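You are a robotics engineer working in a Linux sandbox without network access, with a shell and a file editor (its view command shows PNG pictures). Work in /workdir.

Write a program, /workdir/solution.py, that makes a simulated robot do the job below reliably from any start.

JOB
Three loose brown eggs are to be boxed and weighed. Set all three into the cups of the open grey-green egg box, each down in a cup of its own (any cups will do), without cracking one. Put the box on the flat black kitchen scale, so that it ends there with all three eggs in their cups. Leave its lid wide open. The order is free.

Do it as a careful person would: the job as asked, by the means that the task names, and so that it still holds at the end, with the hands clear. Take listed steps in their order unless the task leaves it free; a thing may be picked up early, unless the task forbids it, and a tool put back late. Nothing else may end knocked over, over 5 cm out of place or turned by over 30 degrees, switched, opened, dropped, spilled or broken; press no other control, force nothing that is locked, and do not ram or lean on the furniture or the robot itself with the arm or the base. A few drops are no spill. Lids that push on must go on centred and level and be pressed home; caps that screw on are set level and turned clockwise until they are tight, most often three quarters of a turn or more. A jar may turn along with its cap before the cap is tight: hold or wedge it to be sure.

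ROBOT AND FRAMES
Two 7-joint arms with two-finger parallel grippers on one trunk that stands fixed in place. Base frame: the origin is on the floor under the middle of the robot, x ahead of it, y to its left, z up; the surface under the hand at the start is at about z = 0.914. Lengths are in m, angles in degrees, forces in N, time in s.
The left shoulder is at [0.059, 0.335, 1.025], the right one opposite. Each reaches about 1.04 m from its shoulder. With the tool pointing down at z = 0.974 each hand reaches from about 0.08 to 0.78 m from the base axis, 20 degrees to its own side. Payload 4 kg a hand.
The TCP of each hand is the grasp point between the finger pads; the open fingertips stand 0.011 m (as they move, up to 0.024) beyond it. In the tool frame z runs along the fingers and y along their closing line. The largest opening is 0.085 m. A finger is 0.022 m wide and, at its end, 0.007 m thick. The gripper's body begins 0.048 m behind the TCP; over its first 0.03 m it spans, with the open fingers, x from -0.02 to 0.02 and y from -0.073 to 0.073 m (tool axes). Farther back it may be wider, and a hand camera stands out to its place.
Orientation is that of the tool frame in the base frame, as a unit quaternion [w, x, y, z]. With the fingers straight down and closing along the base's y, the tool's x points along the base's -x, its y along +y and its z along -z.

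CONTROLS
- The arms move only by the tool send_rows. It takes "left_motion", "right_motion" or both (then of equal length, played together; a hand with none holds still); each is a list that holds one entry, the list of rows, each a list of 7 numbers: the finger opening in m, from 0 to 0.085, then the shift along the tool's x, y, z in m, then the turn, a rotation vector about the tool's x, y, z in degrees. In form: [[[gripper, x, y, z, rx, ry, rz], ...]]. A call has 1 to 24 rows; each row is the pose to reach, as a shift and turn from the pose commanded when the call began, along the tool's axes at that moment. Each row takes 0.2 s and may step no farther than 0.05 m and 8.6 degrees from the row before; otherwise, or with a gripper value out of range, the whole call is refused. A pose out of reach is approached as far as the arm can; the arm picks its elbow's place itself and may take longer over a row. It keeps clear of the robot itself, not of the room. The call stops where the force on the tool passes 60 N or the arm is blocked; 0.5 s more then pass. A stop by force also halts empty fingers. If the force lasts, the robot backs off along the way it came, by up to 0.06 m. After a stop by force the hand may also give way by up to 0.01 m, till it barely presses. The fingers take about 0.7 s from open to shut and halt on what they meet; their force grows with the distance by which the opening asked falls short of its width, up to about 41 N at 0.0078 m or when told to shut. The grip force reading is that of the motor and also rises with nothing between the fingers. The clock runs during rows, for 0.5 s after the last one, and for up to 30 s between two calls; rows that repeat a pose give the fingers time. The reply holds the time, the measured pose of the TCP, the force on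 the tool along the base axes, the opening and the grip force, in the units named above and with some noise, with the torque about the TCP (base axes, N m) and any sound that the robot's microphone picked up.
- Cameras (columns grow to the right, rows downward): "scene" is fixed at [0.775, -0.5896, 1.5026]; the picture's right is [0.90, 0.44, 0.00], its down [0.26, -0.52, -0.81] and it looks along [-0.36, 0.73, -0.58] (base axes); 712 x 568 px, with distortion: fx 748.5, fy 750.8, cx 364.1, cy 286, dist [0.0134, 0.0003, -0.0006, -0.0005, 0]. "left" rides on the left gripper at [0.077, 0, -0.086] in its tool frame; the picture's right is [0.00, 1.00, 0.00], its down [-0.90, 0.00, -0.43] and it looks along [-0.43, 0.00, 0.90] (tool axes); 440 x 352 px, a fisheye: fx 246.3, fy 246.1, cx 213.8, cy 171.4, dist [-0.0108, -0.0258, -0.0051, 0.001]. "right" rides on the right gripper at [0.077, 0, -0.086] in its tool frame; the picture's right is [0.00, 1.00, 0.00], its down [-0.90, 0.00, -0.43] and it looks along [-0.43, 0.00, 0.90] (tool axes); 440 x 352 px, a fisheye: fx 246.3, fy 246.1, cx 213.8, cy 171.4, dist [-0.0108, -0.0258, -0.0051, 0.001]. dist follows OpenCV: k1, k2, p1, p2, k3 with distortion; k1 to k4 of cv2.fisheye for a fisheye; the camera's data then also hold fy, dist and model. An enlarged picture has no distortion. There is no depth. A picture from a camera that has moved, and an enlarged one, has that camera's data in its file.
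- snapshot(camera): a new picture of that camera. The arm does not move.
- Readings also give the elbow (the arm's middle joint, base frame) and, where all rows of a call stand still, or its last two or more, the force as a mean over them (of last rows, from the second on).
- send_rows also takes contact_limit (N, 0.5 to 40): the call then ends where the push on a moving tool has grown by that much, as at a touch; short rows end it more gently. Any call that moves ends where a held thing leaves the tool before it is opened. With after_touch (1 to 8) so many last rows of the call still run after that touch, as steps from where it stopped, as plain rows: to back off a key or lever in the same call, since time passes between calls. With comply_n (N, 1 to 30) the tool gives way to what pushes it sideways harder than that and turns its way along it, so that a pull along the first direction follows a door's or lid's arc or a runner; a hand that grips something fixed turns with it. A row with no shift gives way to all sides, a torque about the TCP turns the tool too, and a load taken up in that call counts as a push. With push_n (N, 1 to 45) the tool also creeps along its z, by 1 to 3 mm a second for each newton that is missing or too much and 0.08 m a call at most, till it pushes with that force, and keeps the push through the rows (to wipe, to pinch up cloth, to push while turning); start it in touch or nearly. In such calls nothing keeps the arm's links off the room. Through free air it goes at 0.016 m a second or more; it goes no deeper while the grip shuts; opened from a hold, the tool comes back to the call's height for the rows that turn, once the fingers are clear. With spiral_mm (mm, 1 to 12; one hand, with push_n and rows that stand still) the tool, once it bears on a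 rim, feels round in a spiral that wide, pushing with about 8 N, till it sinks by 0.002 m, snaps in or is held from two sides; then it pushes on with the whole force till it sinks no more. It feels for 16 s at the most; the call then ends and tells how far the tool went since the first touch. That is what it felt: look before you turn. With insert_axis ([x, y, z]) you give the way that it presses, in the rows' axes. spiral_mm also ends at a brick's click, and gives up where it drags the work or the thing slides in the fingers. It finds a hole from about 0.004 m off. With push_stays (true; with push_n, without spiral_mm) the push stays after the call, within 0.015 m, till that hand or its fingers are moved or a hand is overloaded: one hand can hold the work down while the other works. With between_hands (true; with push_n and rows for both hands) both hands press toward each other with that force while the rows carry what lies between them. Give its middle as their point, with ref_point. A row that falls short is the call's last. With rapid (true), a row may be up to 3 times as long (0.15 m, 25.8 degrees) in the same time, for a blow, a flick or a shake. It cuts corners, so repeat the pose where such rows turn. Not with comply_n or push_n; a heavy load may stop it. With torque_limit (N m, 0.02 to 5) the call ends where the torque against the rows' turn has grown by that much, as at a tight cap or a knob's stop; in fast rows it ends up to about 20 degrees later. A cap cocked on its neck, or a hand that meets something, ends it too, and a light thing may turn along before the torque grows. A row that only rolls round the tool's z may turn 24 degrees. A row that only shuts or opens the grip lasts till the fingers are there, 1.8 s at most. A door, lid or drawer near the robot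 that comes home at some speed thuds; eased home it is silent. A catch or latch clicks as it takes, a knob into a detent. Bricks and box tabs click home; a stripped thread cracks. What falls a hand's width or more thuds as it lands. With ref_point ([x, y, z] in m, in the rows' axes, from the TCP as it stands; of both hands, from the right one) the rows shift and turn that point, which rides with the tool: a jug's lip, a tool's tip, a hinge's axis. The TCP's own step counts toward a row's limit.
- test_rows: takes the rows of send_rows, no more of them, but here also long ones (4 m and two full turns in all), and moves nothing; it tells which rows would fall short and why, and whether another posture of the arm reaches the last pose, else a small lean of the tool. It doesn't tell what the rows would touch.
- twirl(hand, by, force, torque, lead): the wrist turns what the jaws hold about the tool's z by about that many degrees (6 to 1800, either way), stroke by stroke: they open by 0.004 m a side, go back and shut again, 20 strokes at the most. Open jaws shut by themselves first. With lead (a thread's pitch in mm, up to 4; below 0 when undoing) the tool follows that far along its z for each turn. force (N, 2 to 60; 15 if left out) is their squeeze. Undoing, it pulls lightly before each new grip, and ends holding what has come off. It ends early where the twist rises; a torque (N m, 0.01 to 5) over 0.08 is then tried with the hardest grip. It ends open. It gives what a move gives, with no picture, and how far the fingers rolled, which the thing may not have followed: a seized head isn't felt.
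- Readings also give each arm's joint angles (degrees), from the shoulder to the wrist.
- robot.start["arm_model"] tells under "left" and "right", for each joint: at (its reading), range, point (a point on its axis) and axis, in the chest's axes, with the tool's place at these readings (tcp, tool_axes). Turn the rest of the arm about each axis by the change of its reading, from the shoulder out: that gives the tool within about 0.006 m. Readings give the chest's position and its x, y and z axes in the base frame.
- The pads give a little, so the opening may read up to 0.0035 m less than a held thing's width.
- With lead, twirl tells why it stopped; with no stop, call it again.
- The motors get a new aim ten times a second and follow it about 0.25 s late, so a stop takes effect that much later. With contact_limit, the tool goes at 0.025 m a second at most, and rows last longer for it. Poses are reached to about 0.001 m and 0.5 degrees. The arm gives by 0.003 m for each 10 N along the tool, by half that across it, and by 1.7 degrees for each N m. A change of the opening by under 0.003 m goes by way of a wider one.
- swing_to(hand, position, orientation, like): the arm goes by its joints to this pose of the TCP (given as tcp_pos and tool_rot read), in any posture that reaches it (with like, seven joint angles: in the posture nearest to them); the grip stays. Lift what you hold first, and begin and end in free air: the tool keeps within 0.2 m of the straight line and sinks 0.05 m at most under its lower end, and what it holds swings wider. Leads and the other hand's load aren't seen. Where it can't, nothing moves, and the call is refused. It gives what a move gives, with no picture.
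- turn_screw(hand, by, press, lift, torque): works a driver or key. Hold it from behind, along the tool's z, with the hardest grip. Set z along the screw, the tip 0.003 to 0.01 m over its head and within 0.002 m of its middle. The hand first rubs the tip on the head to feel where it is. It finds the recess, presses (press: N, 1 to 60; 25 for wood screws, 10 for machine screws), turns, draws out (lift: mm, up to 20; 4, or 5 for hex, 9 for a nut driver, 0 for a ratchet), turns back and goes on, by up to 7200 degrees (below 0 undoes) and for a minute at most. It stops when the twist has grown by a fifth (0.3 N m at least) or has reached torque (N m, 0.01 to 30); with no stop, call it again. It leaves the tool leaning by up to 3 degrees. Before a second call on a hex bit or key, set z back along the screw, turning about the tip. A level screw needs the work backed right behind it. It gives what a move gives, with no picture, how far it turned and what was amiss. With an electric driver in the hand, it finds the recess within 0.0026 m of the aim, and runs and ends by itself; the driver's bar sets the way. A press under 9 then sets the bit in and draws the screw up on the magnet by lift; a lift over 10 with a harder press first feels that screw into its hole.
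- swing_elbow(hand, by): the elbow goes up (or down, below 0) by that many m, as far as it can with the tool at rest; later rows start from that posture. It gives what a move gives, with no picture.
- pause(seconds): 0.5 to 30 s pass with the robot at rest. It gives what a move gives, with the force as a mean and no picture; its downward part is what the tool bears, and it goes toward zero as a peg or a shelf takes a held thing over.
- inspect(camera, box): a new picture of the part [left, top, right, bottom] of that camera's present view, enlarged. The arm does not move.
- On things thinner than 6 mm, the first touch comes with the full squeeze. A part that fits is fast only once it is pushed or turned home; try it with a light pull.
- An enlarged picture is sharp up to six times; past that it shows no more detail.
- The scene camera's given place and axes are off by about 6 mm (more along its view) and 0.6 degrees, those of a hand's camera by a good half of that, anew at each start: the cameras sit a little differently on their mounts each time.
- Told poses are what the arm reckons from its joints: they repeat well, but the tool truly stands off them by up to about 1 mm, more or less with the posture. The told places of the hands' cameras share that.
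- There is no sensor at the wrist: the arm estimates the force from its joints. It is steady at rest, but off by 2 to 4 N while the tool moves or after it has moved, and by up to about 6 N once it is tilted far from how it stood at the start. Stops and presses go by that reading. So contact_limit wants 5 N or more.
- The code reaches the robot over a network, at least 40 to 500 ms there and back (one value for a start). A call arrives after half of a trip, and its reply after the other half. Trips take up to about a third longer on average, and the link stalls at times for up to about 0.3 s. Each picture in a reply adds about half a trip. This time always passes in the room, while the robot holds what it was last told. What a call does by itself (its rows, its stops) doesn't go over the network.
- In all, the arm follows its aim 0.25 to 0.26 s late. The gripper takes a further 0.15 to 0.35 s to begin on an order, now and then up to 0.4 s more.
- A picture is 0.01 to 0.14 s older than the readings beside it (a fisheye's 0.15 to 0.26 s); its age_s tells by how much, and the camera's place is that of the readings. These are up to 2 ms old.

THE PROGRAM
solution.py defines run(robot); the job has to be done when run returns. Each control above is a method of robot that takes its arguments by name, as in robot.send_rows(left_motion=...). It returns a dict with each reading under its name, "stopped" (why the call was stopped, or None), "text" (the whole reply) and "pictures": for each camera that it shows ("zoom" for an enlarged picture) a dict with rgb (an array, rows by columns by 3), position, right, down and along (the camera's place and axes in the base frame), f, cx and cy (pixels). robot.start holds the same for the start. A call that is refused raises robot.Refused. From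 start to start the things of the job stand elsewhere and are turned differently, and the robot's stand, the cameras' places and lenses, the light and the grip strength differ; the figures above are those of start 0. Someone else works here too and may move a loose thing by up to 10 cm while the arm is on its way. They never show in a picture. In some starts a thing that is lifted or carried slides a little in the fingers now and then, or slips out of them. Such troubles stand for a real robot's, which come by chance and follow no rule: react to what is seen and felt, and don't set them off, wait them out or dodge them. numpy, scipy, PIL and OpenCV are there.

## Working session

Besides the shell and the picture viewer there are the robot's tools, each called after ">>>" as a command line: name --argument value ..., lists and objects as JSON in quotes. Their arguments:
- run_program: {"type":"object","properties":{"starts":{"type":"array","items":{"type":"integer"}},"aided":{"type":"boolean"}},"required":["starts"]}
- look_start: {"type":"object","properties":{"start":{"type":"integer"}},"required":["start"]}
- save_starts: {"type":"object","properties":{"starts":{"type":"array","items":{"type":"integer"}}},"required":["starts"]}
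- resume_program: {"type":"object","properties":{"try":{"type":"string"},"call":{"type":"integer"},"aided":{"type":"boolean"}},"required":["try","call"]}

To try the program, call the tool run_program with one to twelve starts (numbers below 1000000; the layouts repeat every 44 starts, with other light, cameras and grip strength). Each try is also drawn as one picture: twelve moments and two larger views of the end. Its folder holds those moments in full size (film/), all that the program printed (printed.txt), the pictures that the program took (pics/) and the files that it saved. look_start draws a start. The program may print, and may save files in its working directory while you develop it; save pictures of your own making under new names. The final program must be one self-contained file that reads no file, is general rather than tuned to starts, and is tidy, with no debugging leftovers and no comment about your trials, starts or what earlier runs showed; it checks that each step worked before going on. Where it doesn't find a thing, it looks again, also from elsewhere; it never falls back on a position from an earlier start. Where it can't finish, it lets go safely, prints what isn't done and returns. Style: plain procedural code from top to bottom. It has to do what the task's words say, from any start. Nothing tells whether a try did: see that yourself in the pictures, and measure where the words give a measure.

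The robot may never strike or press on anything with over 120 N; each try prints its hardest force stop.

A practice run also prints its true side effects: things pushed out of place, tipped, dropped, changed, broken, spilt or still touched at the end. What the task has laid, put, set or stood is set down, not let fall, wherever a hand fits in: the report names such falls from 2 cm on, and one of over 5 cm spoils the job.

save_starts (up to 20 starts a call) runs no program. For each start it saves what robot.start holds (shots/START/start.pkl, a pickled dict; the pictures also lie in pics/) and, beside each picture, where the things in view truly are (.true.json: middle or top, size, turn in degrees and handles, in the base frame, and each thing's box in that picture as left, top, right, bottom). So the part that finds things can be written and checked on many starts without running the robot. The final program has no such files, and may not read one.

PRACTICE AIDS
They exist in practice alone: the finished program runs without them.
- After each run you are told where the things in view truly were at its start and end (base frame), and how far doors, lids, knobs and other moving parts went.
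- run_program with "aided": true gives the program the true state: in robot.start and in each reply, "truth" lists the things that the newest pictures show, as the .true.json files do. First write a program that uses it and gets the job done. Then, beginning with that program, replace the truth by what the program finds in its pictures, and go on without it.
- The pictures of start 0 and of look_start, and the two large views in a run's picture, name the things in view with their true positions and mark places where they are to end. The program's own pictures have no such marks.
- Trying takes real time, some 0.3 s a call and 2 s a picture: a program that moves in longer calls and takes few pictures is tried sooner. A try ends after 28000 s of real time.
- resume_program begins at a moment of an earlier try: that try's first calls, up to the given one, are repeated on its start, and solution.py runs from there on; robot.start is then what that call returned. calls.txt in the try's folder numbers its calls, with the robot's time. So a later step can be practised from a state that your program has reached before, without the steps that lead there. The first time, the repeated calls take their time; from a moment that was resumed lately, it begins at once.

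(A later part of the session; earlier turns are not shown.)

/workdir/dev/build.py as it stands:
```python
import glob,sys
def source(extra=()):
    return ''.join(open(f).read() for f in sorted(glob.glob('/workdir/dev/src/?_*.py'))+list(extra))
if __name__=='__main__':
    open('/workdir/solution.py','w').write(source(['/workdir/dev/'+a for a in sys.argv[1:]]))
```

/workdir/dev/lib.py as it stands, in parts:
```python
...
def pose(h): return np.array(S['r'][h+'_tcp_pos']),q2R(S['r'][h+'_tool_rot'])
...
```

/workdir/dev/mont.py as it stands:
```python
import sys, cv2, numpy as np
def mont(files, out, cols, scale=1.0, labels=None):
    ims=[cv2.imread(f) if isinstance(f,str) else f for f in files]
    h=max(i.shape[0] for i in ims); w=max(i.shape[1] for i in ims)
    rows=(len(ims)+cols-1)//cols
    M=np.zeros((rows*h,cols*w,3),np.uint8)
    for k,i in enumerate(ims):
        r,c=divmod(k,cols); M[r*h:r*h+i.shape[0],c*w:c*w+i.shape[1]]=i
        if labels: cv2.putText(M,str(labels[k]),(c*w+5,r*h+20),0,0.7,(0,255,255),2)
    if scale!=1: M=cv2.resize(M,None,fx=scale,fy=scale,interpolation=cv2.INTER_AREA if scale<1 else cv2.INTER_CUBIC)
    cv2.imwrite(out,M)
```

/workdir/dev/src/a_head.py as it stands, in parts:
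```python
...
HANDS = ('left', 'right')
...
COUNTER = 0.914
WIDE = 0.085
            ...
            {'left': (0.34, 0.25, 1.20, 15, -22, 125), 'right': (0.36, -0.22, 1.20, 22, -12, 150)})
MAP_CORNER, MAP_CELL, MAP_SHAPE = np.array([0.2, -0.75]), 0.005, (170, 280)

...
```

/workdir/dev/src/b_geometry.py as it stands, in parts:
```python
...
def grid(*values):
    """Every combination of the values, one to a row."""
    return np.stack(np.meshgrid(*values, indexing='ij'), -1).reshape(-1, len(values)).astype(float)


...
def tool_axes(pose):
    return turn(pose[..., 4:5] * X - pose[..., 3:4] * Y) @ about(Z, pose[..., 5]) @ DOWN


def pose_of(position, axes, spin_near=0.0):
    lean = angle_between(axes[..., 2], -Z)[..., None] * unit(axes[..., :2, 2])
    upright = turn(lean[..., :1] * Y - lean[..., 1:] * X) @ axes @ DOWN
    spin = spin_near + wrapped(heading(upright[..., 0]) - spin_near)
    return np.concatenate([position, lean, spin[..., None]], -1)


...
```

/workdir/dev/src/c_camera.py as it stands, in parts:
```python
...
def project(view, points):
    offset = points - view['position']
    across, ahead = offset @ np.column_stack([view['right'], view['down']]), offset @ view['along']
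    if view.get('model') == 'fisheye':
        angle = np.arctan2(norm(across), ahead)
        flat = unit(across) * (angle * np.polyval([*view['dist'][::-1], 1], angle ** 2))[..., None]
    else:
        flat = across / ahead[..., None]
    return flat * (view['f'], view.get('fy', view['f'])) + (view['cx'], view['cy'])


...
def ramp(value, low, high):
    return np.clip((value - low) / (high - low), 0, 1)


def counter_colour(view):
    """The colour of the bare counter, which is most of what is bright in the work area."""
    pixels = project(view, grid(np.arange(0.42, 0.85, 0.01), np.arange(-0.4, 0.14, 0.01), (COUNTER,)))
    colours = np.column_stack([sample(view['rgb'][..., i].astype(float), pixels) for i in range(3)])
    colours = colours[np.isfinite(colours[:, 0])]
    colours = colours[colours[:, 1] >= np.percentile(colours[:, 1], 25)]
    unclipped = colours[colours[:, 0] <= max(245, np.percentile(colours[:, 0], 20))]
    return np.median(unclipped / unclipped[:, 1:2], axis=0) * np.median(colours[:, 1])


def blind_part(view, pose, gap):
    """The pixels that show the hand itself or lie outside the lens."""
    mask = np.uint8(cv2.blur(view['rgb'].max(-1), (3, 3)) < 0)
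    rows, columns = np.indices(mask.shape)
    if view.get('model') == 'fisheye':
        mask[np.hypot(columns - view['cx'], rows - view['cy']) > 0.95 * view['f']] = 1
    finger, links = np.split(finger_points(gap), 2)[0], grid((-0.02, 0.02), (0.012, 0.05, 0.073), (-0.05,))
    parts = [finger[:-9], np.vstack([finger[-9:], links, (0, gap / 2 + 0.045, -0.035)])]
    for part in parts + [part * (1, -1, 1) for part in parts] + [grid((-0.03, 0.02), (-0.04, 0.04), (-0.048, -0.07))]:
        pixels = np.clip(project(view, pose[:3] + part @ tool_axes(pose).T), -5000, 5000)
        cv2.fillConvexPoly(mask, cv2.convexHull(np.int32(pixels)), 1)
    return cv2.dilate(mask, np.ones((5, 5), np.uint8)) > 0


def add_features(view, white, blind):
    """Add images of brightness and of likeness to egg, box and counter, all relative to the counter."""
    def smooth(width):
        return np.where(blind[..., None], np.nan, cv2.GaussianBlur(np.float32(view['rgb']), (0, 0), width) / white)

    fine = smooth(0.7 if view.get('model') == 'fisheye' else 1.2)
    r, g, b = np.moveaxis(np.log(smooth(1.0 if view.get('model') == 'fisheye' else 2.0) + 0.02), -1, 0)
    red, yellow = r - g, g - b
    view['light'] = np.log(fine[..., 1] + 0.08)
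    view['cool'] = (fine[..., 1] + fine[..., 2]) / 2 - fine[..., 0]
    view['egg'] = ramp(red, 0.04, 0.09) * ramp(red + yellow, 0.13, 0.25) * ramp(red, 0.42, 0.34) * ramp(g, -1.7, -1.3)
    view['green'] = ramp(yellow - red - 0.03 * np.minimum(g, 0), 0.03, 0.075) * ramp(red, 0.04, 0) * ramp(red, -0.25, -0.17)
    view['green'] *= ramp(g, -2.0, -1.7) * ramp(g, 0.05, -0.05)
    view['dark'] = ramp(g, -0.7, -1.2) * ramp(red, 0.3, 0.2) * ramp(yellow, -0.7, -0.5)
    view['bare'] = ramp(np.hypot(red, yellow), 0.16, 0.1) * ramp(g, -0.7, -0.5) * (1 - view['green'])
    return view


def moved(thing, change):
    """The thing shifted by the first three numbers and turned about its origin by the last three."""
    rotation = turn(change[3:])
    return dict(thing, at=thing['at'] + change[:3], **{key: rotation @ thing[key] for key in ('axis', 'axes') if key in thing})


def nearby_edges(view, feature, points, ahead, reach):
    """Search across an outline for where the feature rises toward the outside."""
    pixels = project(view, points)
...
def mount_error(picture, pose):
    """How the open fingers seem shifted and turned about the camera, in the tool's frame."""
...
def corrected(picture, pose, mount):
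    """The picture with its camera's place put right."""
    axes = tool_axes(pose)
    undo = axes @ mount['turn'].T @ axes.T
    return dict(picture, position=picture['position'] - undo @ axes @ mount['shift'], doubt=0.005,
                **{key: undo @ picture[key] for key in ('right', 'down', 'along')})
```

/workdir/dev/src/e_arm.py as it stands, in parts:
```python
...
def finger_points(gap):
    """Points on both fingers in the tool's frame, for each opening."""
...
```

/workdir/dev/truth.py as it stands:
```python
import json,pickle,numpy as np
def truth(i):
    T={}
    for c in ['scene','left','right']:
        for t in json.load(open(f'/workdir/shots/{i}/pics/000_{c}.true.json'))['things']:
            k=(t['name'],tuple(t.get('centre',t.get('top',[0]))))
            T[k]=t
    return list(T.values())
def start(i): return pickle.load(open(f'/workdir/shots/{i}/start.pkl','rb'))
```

View /workdir/dev/a.png

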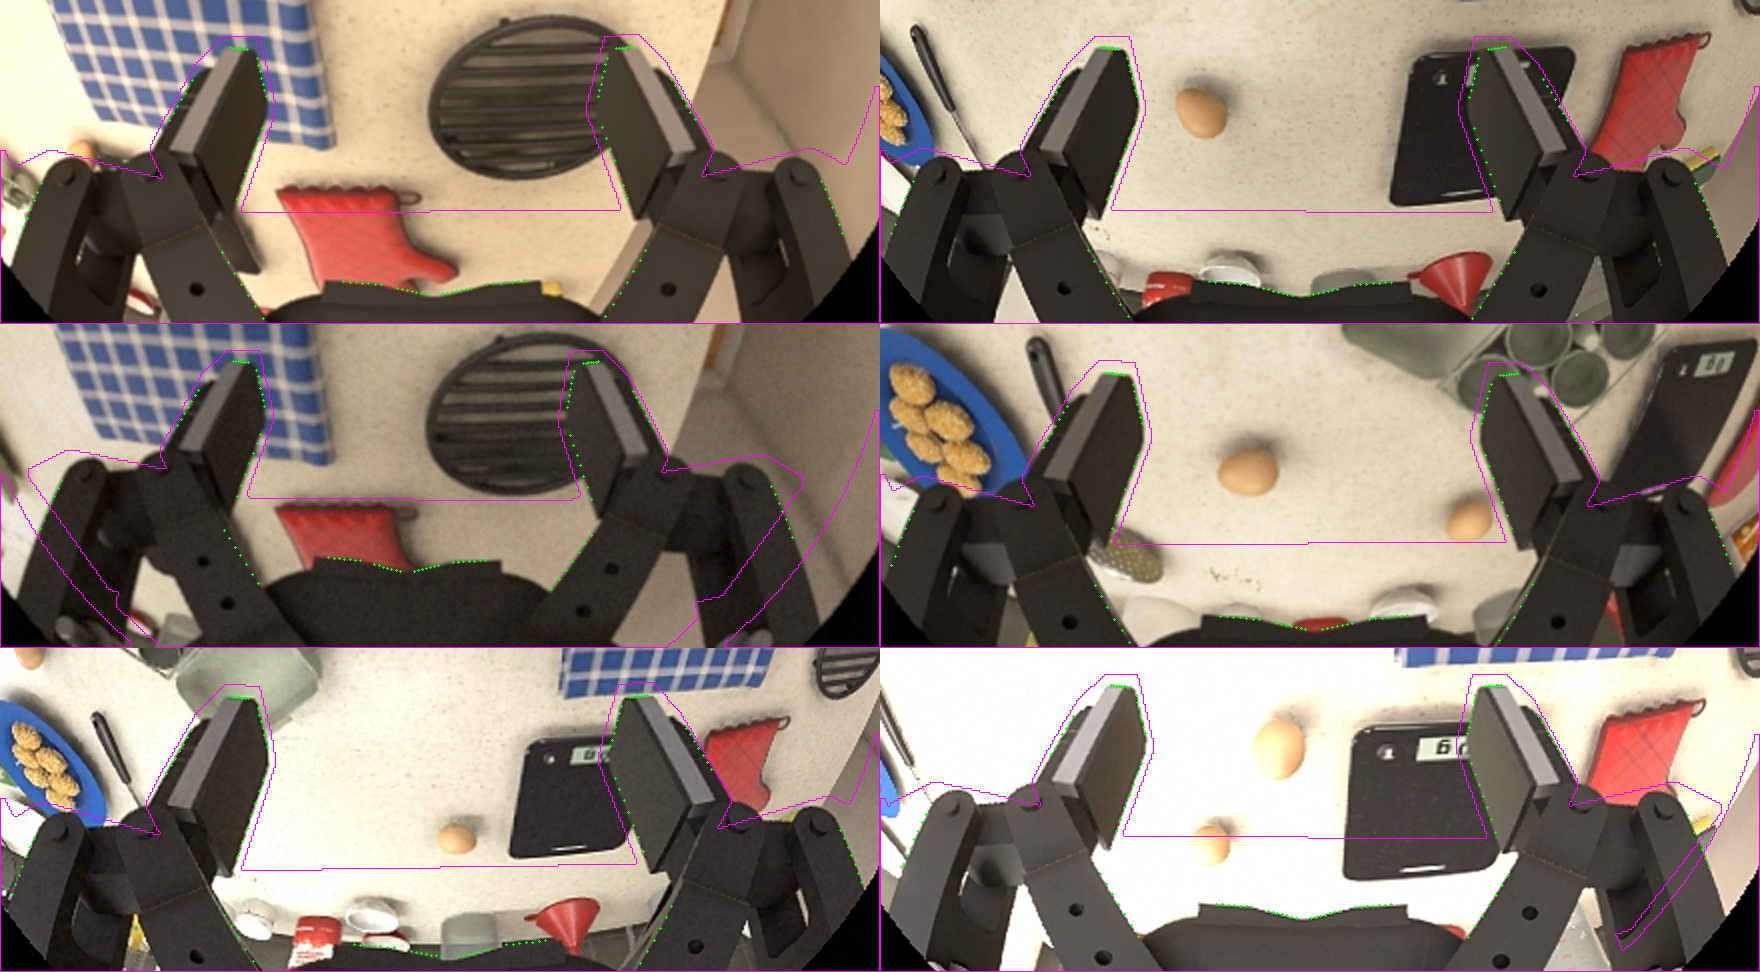

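```bash
cd /workdir/dev && python - <<'EOF'
s=open('src/a_head.py').read()
s=s.replace('''MAP_CORNER,''','''MAP_CORNER,''')
s+='''
# Edges of one open finger and of the palm as the hand's camera sees them, in the tool's frame.
FINGER_EDGES = 0.001 * np.array([
    [(-4.5, -42.1, 9.0), (7.3, -42.2, 9.4)], [(-9.3, -42.3, -21.1), (-9.8, -42.6, 2.8)],
    [(8.4, -45.2, 11.5), (8.8, -49.6, 11.4)], [(16.5, -21.3, -58.9), (16.5, -29.4, -49.5)],
    [(8.5, -7.7, -47.8), (9.1, -13.1, -47.9)], [(6.0, -1.2, -48.1), (7.9, -5.4, -48.0)],
    [(6.3, -56.7, 0.7), (6.1, -56.9, -13.7)], [(12.7, -73.1, -43.9), (12.8, -71.2, -58.0)]])
'''
open('src/a_head.py','w').write(s)
EOF
cat > expo.py <<'EOF'
from build import source
exec(source())
from truth import truth,start
import glob,json
np.set_printoptions(suppress=True,linewidth=200)
R=[]
for i in range(44):
    s=start(i)
    for h in HANDS:
        v=s['pictures'][h]; im=v['rgb'].astype(float)
        px=project(v,grid(np.arange(0.42,0.85,0.01),np.arange(-0.4,0.14,0.01),(COUNTER,))); px=px[(px[:,1]<200)&(px[:,1]>0)&(px[:,0]>0)&(px[:,0]<439)].astype(int)
        top=im[:200,60:380].reshape(-1,3); c=im[px[:,1],px[:,0]] if len(px)>50 else top
        fing=im[330:345,180:260].mean((0,1))
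        R.append([i,h=='right',im.mean(),((im/255)**2.2).mean(),*np.median(c,0),(c[:,0]>250).mean(),*fing])
R=np.array(R); print(np.percentile(R[:,2:],[0,10,50,90,100],axis=0).round(2)); print(R[np.argsort(-R[:,5])[:14]].round(2))
for run in('010_start40','008_start6','006_start0'):
    for f in sorted(glob.glob(f'../runs/{run}/pics/*.png')):
        if 'scene' in f: continue
        im=cv2.imread(f).astype(float); j=json.load(open(f[:-3]+'json'))
        if 'zoom' in f and j['position'][2]>1.42: continue
        print(f[8:],round(im.mean()),round(((im/255)**2.2).mean(),3),np.percentile(im,90,axis=(0,1))[::-1],'palm',im[335:345,200:240].mean((0,1)).round() if 'zoom' not in f else '')
EOF
python expo.py
```

```text
[[ 90.37   0.14 147.   102.    61.     0.    34.88  31.    27.07]
 [111.14   0.22 192.4  171.75 147.95   0.    39.64  34.42  29.61]
 [127.52   0.3  217.   202.   174.     0.    49.78  43.46  39.25]
 [145.3    0.39 246.5  236.3  208.1    0.4  110.13  95.51  84.92]
 [182.87   0.6  255.   255.   255.     0.95 220.07 216.37 197.29]]
[[ 16.     0.   182.87   0.6  255.   255.   255.     0.95  79.13  72.98  69.67]
 [ 27.     1.   158.49   0.46 232.   249.   237.     0.    53.26  53.16  50.2 ]
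 [ 32.     0.   147.61   0.41 255.   249.   228.     0.87  56.09  51.97  50.25]
 [  1.     1.   160.98   0.48 255.   247.   216.     0.79  79.19  67.29  58.84]
 [ 29.     1.   144.1    0.39 254.   244.   215.     0.7   56.53  51.83  47.51]
 [ 34.     0.   146.47   0.4  255.   242.   213.     0.86  69.14  57.4   51.03]
 [ 33.     0.   128.05   0.31 244.   240.   220.     0.34 176.85 172.   156.52]
 [ 29.     0.   120.72   0.26 243.   238.   227.     0.    48.21  44.03  41.17]
 [ 18.     0.   140.93   0.37 240.   237.   214.     0.02  52.4   48.76  45.82]
 [  9.     1.   145.06   0.41 253.   236.   202.     0.59  49.6   42.14  35.04]
 [ 23.     0.   132.9    0.33 245.   233.   202.     0.15  52.87  46.34  40.54]
 [ 41.     0.   136.08   0.35 253.   232.   202.     0.7   51.63  44.49  39.68]
 [ 15.     0.   136.52   0.35 241.   231.   206.     0.    52.5   45.55  38.36]
 [  2.     0.   133.2    0.34 250.   231.   200.     0.5   54.92  49.18  45.45]]
010_start40/pics/000_left.png 129 0.303 [249. 220. 181.] palm [57. 70. 85.]
010_start40/pics/000_right.png 120 0.259 [210. 193. 163.] palm [33. 39. 45.]
010_start40/pics/007_left.png 136 0.349 [250. 231. 196.] palm [56. 65. 73.]
010_start40/pics/008_right.png 121 0.268 [211. 196. 168.] palm [35. 41. 45.]
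010_start40/pics/017_right.png 128 0.296 [224. 207. 178.] palm [20. 25. 29.]
010_start40/pics/029_right.png 110 0.23 [225. 206. 174.] palm [19. 25. 28.]
010_start40/pics/041_right.png 115 0.252 [237. 217. 183.] palm [19. 25. 28.]
010_start40/pics/052_right.png 106 0.223 [227. 207. 173.] palm [18. 23. 27.]
010_start40/pics/065_left.png 122 0.275 [236. 219. 186.] palm [65. 75. 82.]
010_start40/pics/076_left.png 134 0.333 [255. 242. 205.] palm [76. 89. 98.]
008_start6/pics/000_left.png 105 0.189 [196. 175. 154.] palm [40. 43. 50.]
008_start6/pics/000_right.png 113 0.231 [207. 190. 169.] palm [35. 36. 41.]
008_start6/pics/005_right.png 143 0.361 [235. 216. 192.] palm [45. 49. 52.]
008_start6/pics/006_zoom.png 127 0.253 [195. 175. 152.] palm 
008_start6/pics/015_right.png 116 0.252 [228. 208. 182.] palm [27. 33. 38.]
008_start6/pics/026_right.png 110 0.222 [215. 196. 171.] palm [26. 32. 36.]
006_start0/pics/000_left.png 121 0.272 [220. 209. 181.] palm [35. 39. 42.]
006_start0/pics/000_right.png 142 0.363 [231. 213. 180.] palm [30. 36. 42.]
006_start0/pics/030_right.png 130 0.315 [234. 218. 186.] palm [33. 38. 41.]
006_start0/pics/031_zoom.png 123 0.252 [214. 197. 165.] palm 
006_start0/pics/032_zoom.png 109 0.189 [189. 169. 139.] palm 
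006_start0/pics/036_right.png 117 0.244 [215. 199. 168.] palm [49. 55. 58.]
006_start0/pics/037_zoom.png 116 0.228 [208. 192. 161.] palm 
006_start0/pics/038_zoom.png 96 0.155 [192. 168. 136.] palm 
006_start0/pics/042_right.png 103 0.193 [191. 176. 148.] palm [20. 24. 27.]
006_start0/pics/043_zoom.png 108 0.188 [182. 166. 139.] palm 
006_start0/pics/044_zoom.png 113 0.204 [188. 168. 138.] palm 
006_start0/pics/048_right.png 105 0.202 [217. 201. 169.] palm [50. 55. 58.]
006_start0/pics/049_zoom.png 117 0.222 [202. 185. 157.] palm 
006_start0/pics/050_zoom.png 71 0.088 [150. 136. 109.] palm 
```

```bash
cd /workdir/dev && python - <<'EOF'
s=open('src/c_camera.py').read()
a=s.index('def counter_colour(view):'); b=s.index('def moved(thing, change):')
s=s[:a]+'''def blind_part(view, pose, gap):
    """The pixels that show the hand itself or lie outside the lens."""
    rows, columns = np.indices(view['rgb'].shape[:2])
    mask = np.uint8(np.hypot(columns - view['cx'], rows - view['cy']) > 0.93 * view['f']) * ('model' in view)
    finger = np.split(finger_points(gap), 2)[0]
    links = np.vstack([finger[-9:], grid((-0.012, 0.017), (0.02, 0.075), (-0.06, -0.08)), (0.012, gap / 2 + 0.032, -0.03)])
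    for part in (finger[:-9], links, grid((0.009, 0.03), (0, 0.03), (-0.048, -0.075)) - (0, 0, 0.001)):
        for side in (1, -1):
            pixels = project(view, pose[:3] + (part * (1, side, 1)) @ tool_axes(pose).T)
            cv2.fillConvexPoly(mask, cv2.convexHull(np.int32(np.clip(pixels, -5000, 5000))), 1)
    return cv2.dilate(mask, np.ones((3, 3), np.uint8)) > 0


def counter_tint(rgb):
    """The colour of the bright part of a picture of the counter, with its green as 1."""
    colours = np.float32(rgb).reshape(-1, 3)
    colours = colours[colours.max(1) <= max(250, np.percentile(colours.max(1), 10))]
    colours = colours[colours[:, 1] >= np.median(colours[:, 1])]
    return np.median(colours / colours[:, 1:2], axis=0)


def relative_colours(rgb, tint, blind):
    """The picture with the counter as white; channels that are burnt out are guessed from the others."""
    r, g, b = np.moveaxis(rgb / tint + 2, -1, 0)
    g = np.where(rgb[..., 1] > 250, np.maximum(g, b), g)
    r = np.where(rgb[..., 0] > 250, np.maximum(r, g * (g / b) ** 0.8), r)
    return np.float32(np.dstack([r, g, b]) / np.percentile(g[~blind], 80))


def with_features(view, tint, blind):
    """The view with images of its brightness and of its likeness to egg, box, scale and bare counter."""
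    colours = relative_colours(view['rgb'], tint, blind)
    fine, soft = (np.where(blind[..., None], np.nan, cv2.GaussianBlur(colours, (0, 0), width))
                  for width in ((0.7, 1.0) if 'model' in view else (1.2, 2.0)))
    r, g, b = np.moveaxis(np.log(soft), -1, 0)
    red, yellow = r - g, g - b
    egg = ramp(red, 0.03, 0.08) * ramp(red + yellow, 0.12, 0.24) * ramp(red, 0.42, 0.34) * ramp(g, -1.7, -1.3)
    green = ramp(yellow - red, 0.025, 0.07) * ramp(red, 0.04, 0) * ramp(red, -0.25, -0.17) * ramp(g, -2.1, -1.8)
    green *= ramp(g, 0.05, -0.05)
    return dict(view, egg=egg, green=green, light=np.log(fine[..., 1] + 0.08),
                cool=(fine[..., 1] + fine[..., 2]) / 2 - fine[..., 0],
                dark=ramp(g, -0.7, -1.2) * ramp(red, 0.3, 0.2) * ramp(yellow, -0.7, -0.5),
                bare=ramp(np.hypot(red, yellow), 0.18, 0.12) * ramp(g, -0.8, -0.6) * (1 - green))


'''+s[b:]
s=s.replace("if view.get('model') == 'fisheye':","if 'model' in view:")
open('src/c_camera.py','w').write(s)
EOF
python - <<'EOF'
import pickle
o=pickle.load(open('/workdir/runs/006_start0/out.pkl','rb'))
print({k:v for k,v in o[12]['pictures']['zoom'].items() if k!='rgb'})
print({k:v for k,v in o[11]['pictures']['right'].items() if k!='rgb'})
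EOF
cat > feat.py <<'EOF'
import sys,json
from build import source
exec(source())
from truth import truth,start
from mont import mont
def hp(s,h):
    w,x,y,z=s[h+'_tool_rot']; return pose_of(np.array(s[h+'_tcp_pos']),Rotation.from_quat([x,y,z,w]).as_matrix())
def startview(i,h):
    s=start(i); pic=s['pictures'][h]; pose=hp(s,h); v=corrected(pic,pose,mount_error(pic,pose))
    b=blind_part(v,pose,WIDE)
    rr=np.indices(b.shape)[0]
    return with_features(v,counter_tint(pic['rgb'][(~b)&(rr>120)&(rr<300)]),b)
def featim(v):
    im=np.dstack([v['dark']*255+v['bare']*70,v['green']*255+v['bare']*70,v['egg']*255+v['bare']*70]); im[np.isnan(im)]=30
    return np.uint8(np.clip(im,0,255))
if __name__=='__main__':
    ims=[]
    for a in sys.argv[1:]:
        v=startview(int(a[:-1]),'left' if a[-1]=='l' else 'right'); ims+=[v['rgb'][...,::-1],featim(v)]
    mont(ims,'a.png',4)
EOF
python feat.py 16l 27r 1r 5r 17r 33r 28l 37r
```

```text
{'position': array([ 0.6677, -0.0295,  1.2039]), 'right': array([ 0.001 , -1.    ,  0.0012]), 'down': array([-9.999e-01, -9.000e-04,  1.160e-02]), 'along': array([-0.0115, -0.0012, -0.9999]), 'f': 557.7, 'cx': 196.4, 'cy': 304.2, 'age_s': 0.18}
{'position': array([ 0.6677, -0.0295,  1.2039]), 'right': array([ 0.001 , -1.    ,  0.0012]), 'down': array([-0.9999, -0.001 ,  0.0115]), 'along': array([-0.0115, -0.0012, -0.9999]), 'f': 246.3, 'cx': 213.8, 'cy': 171.4, 'fy': 246.1, 'dist': array([-0.0108, -0.0258, -0.0051,  0.001 ]), 'model': 'fisheye', 'age_s': 0.19}
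```

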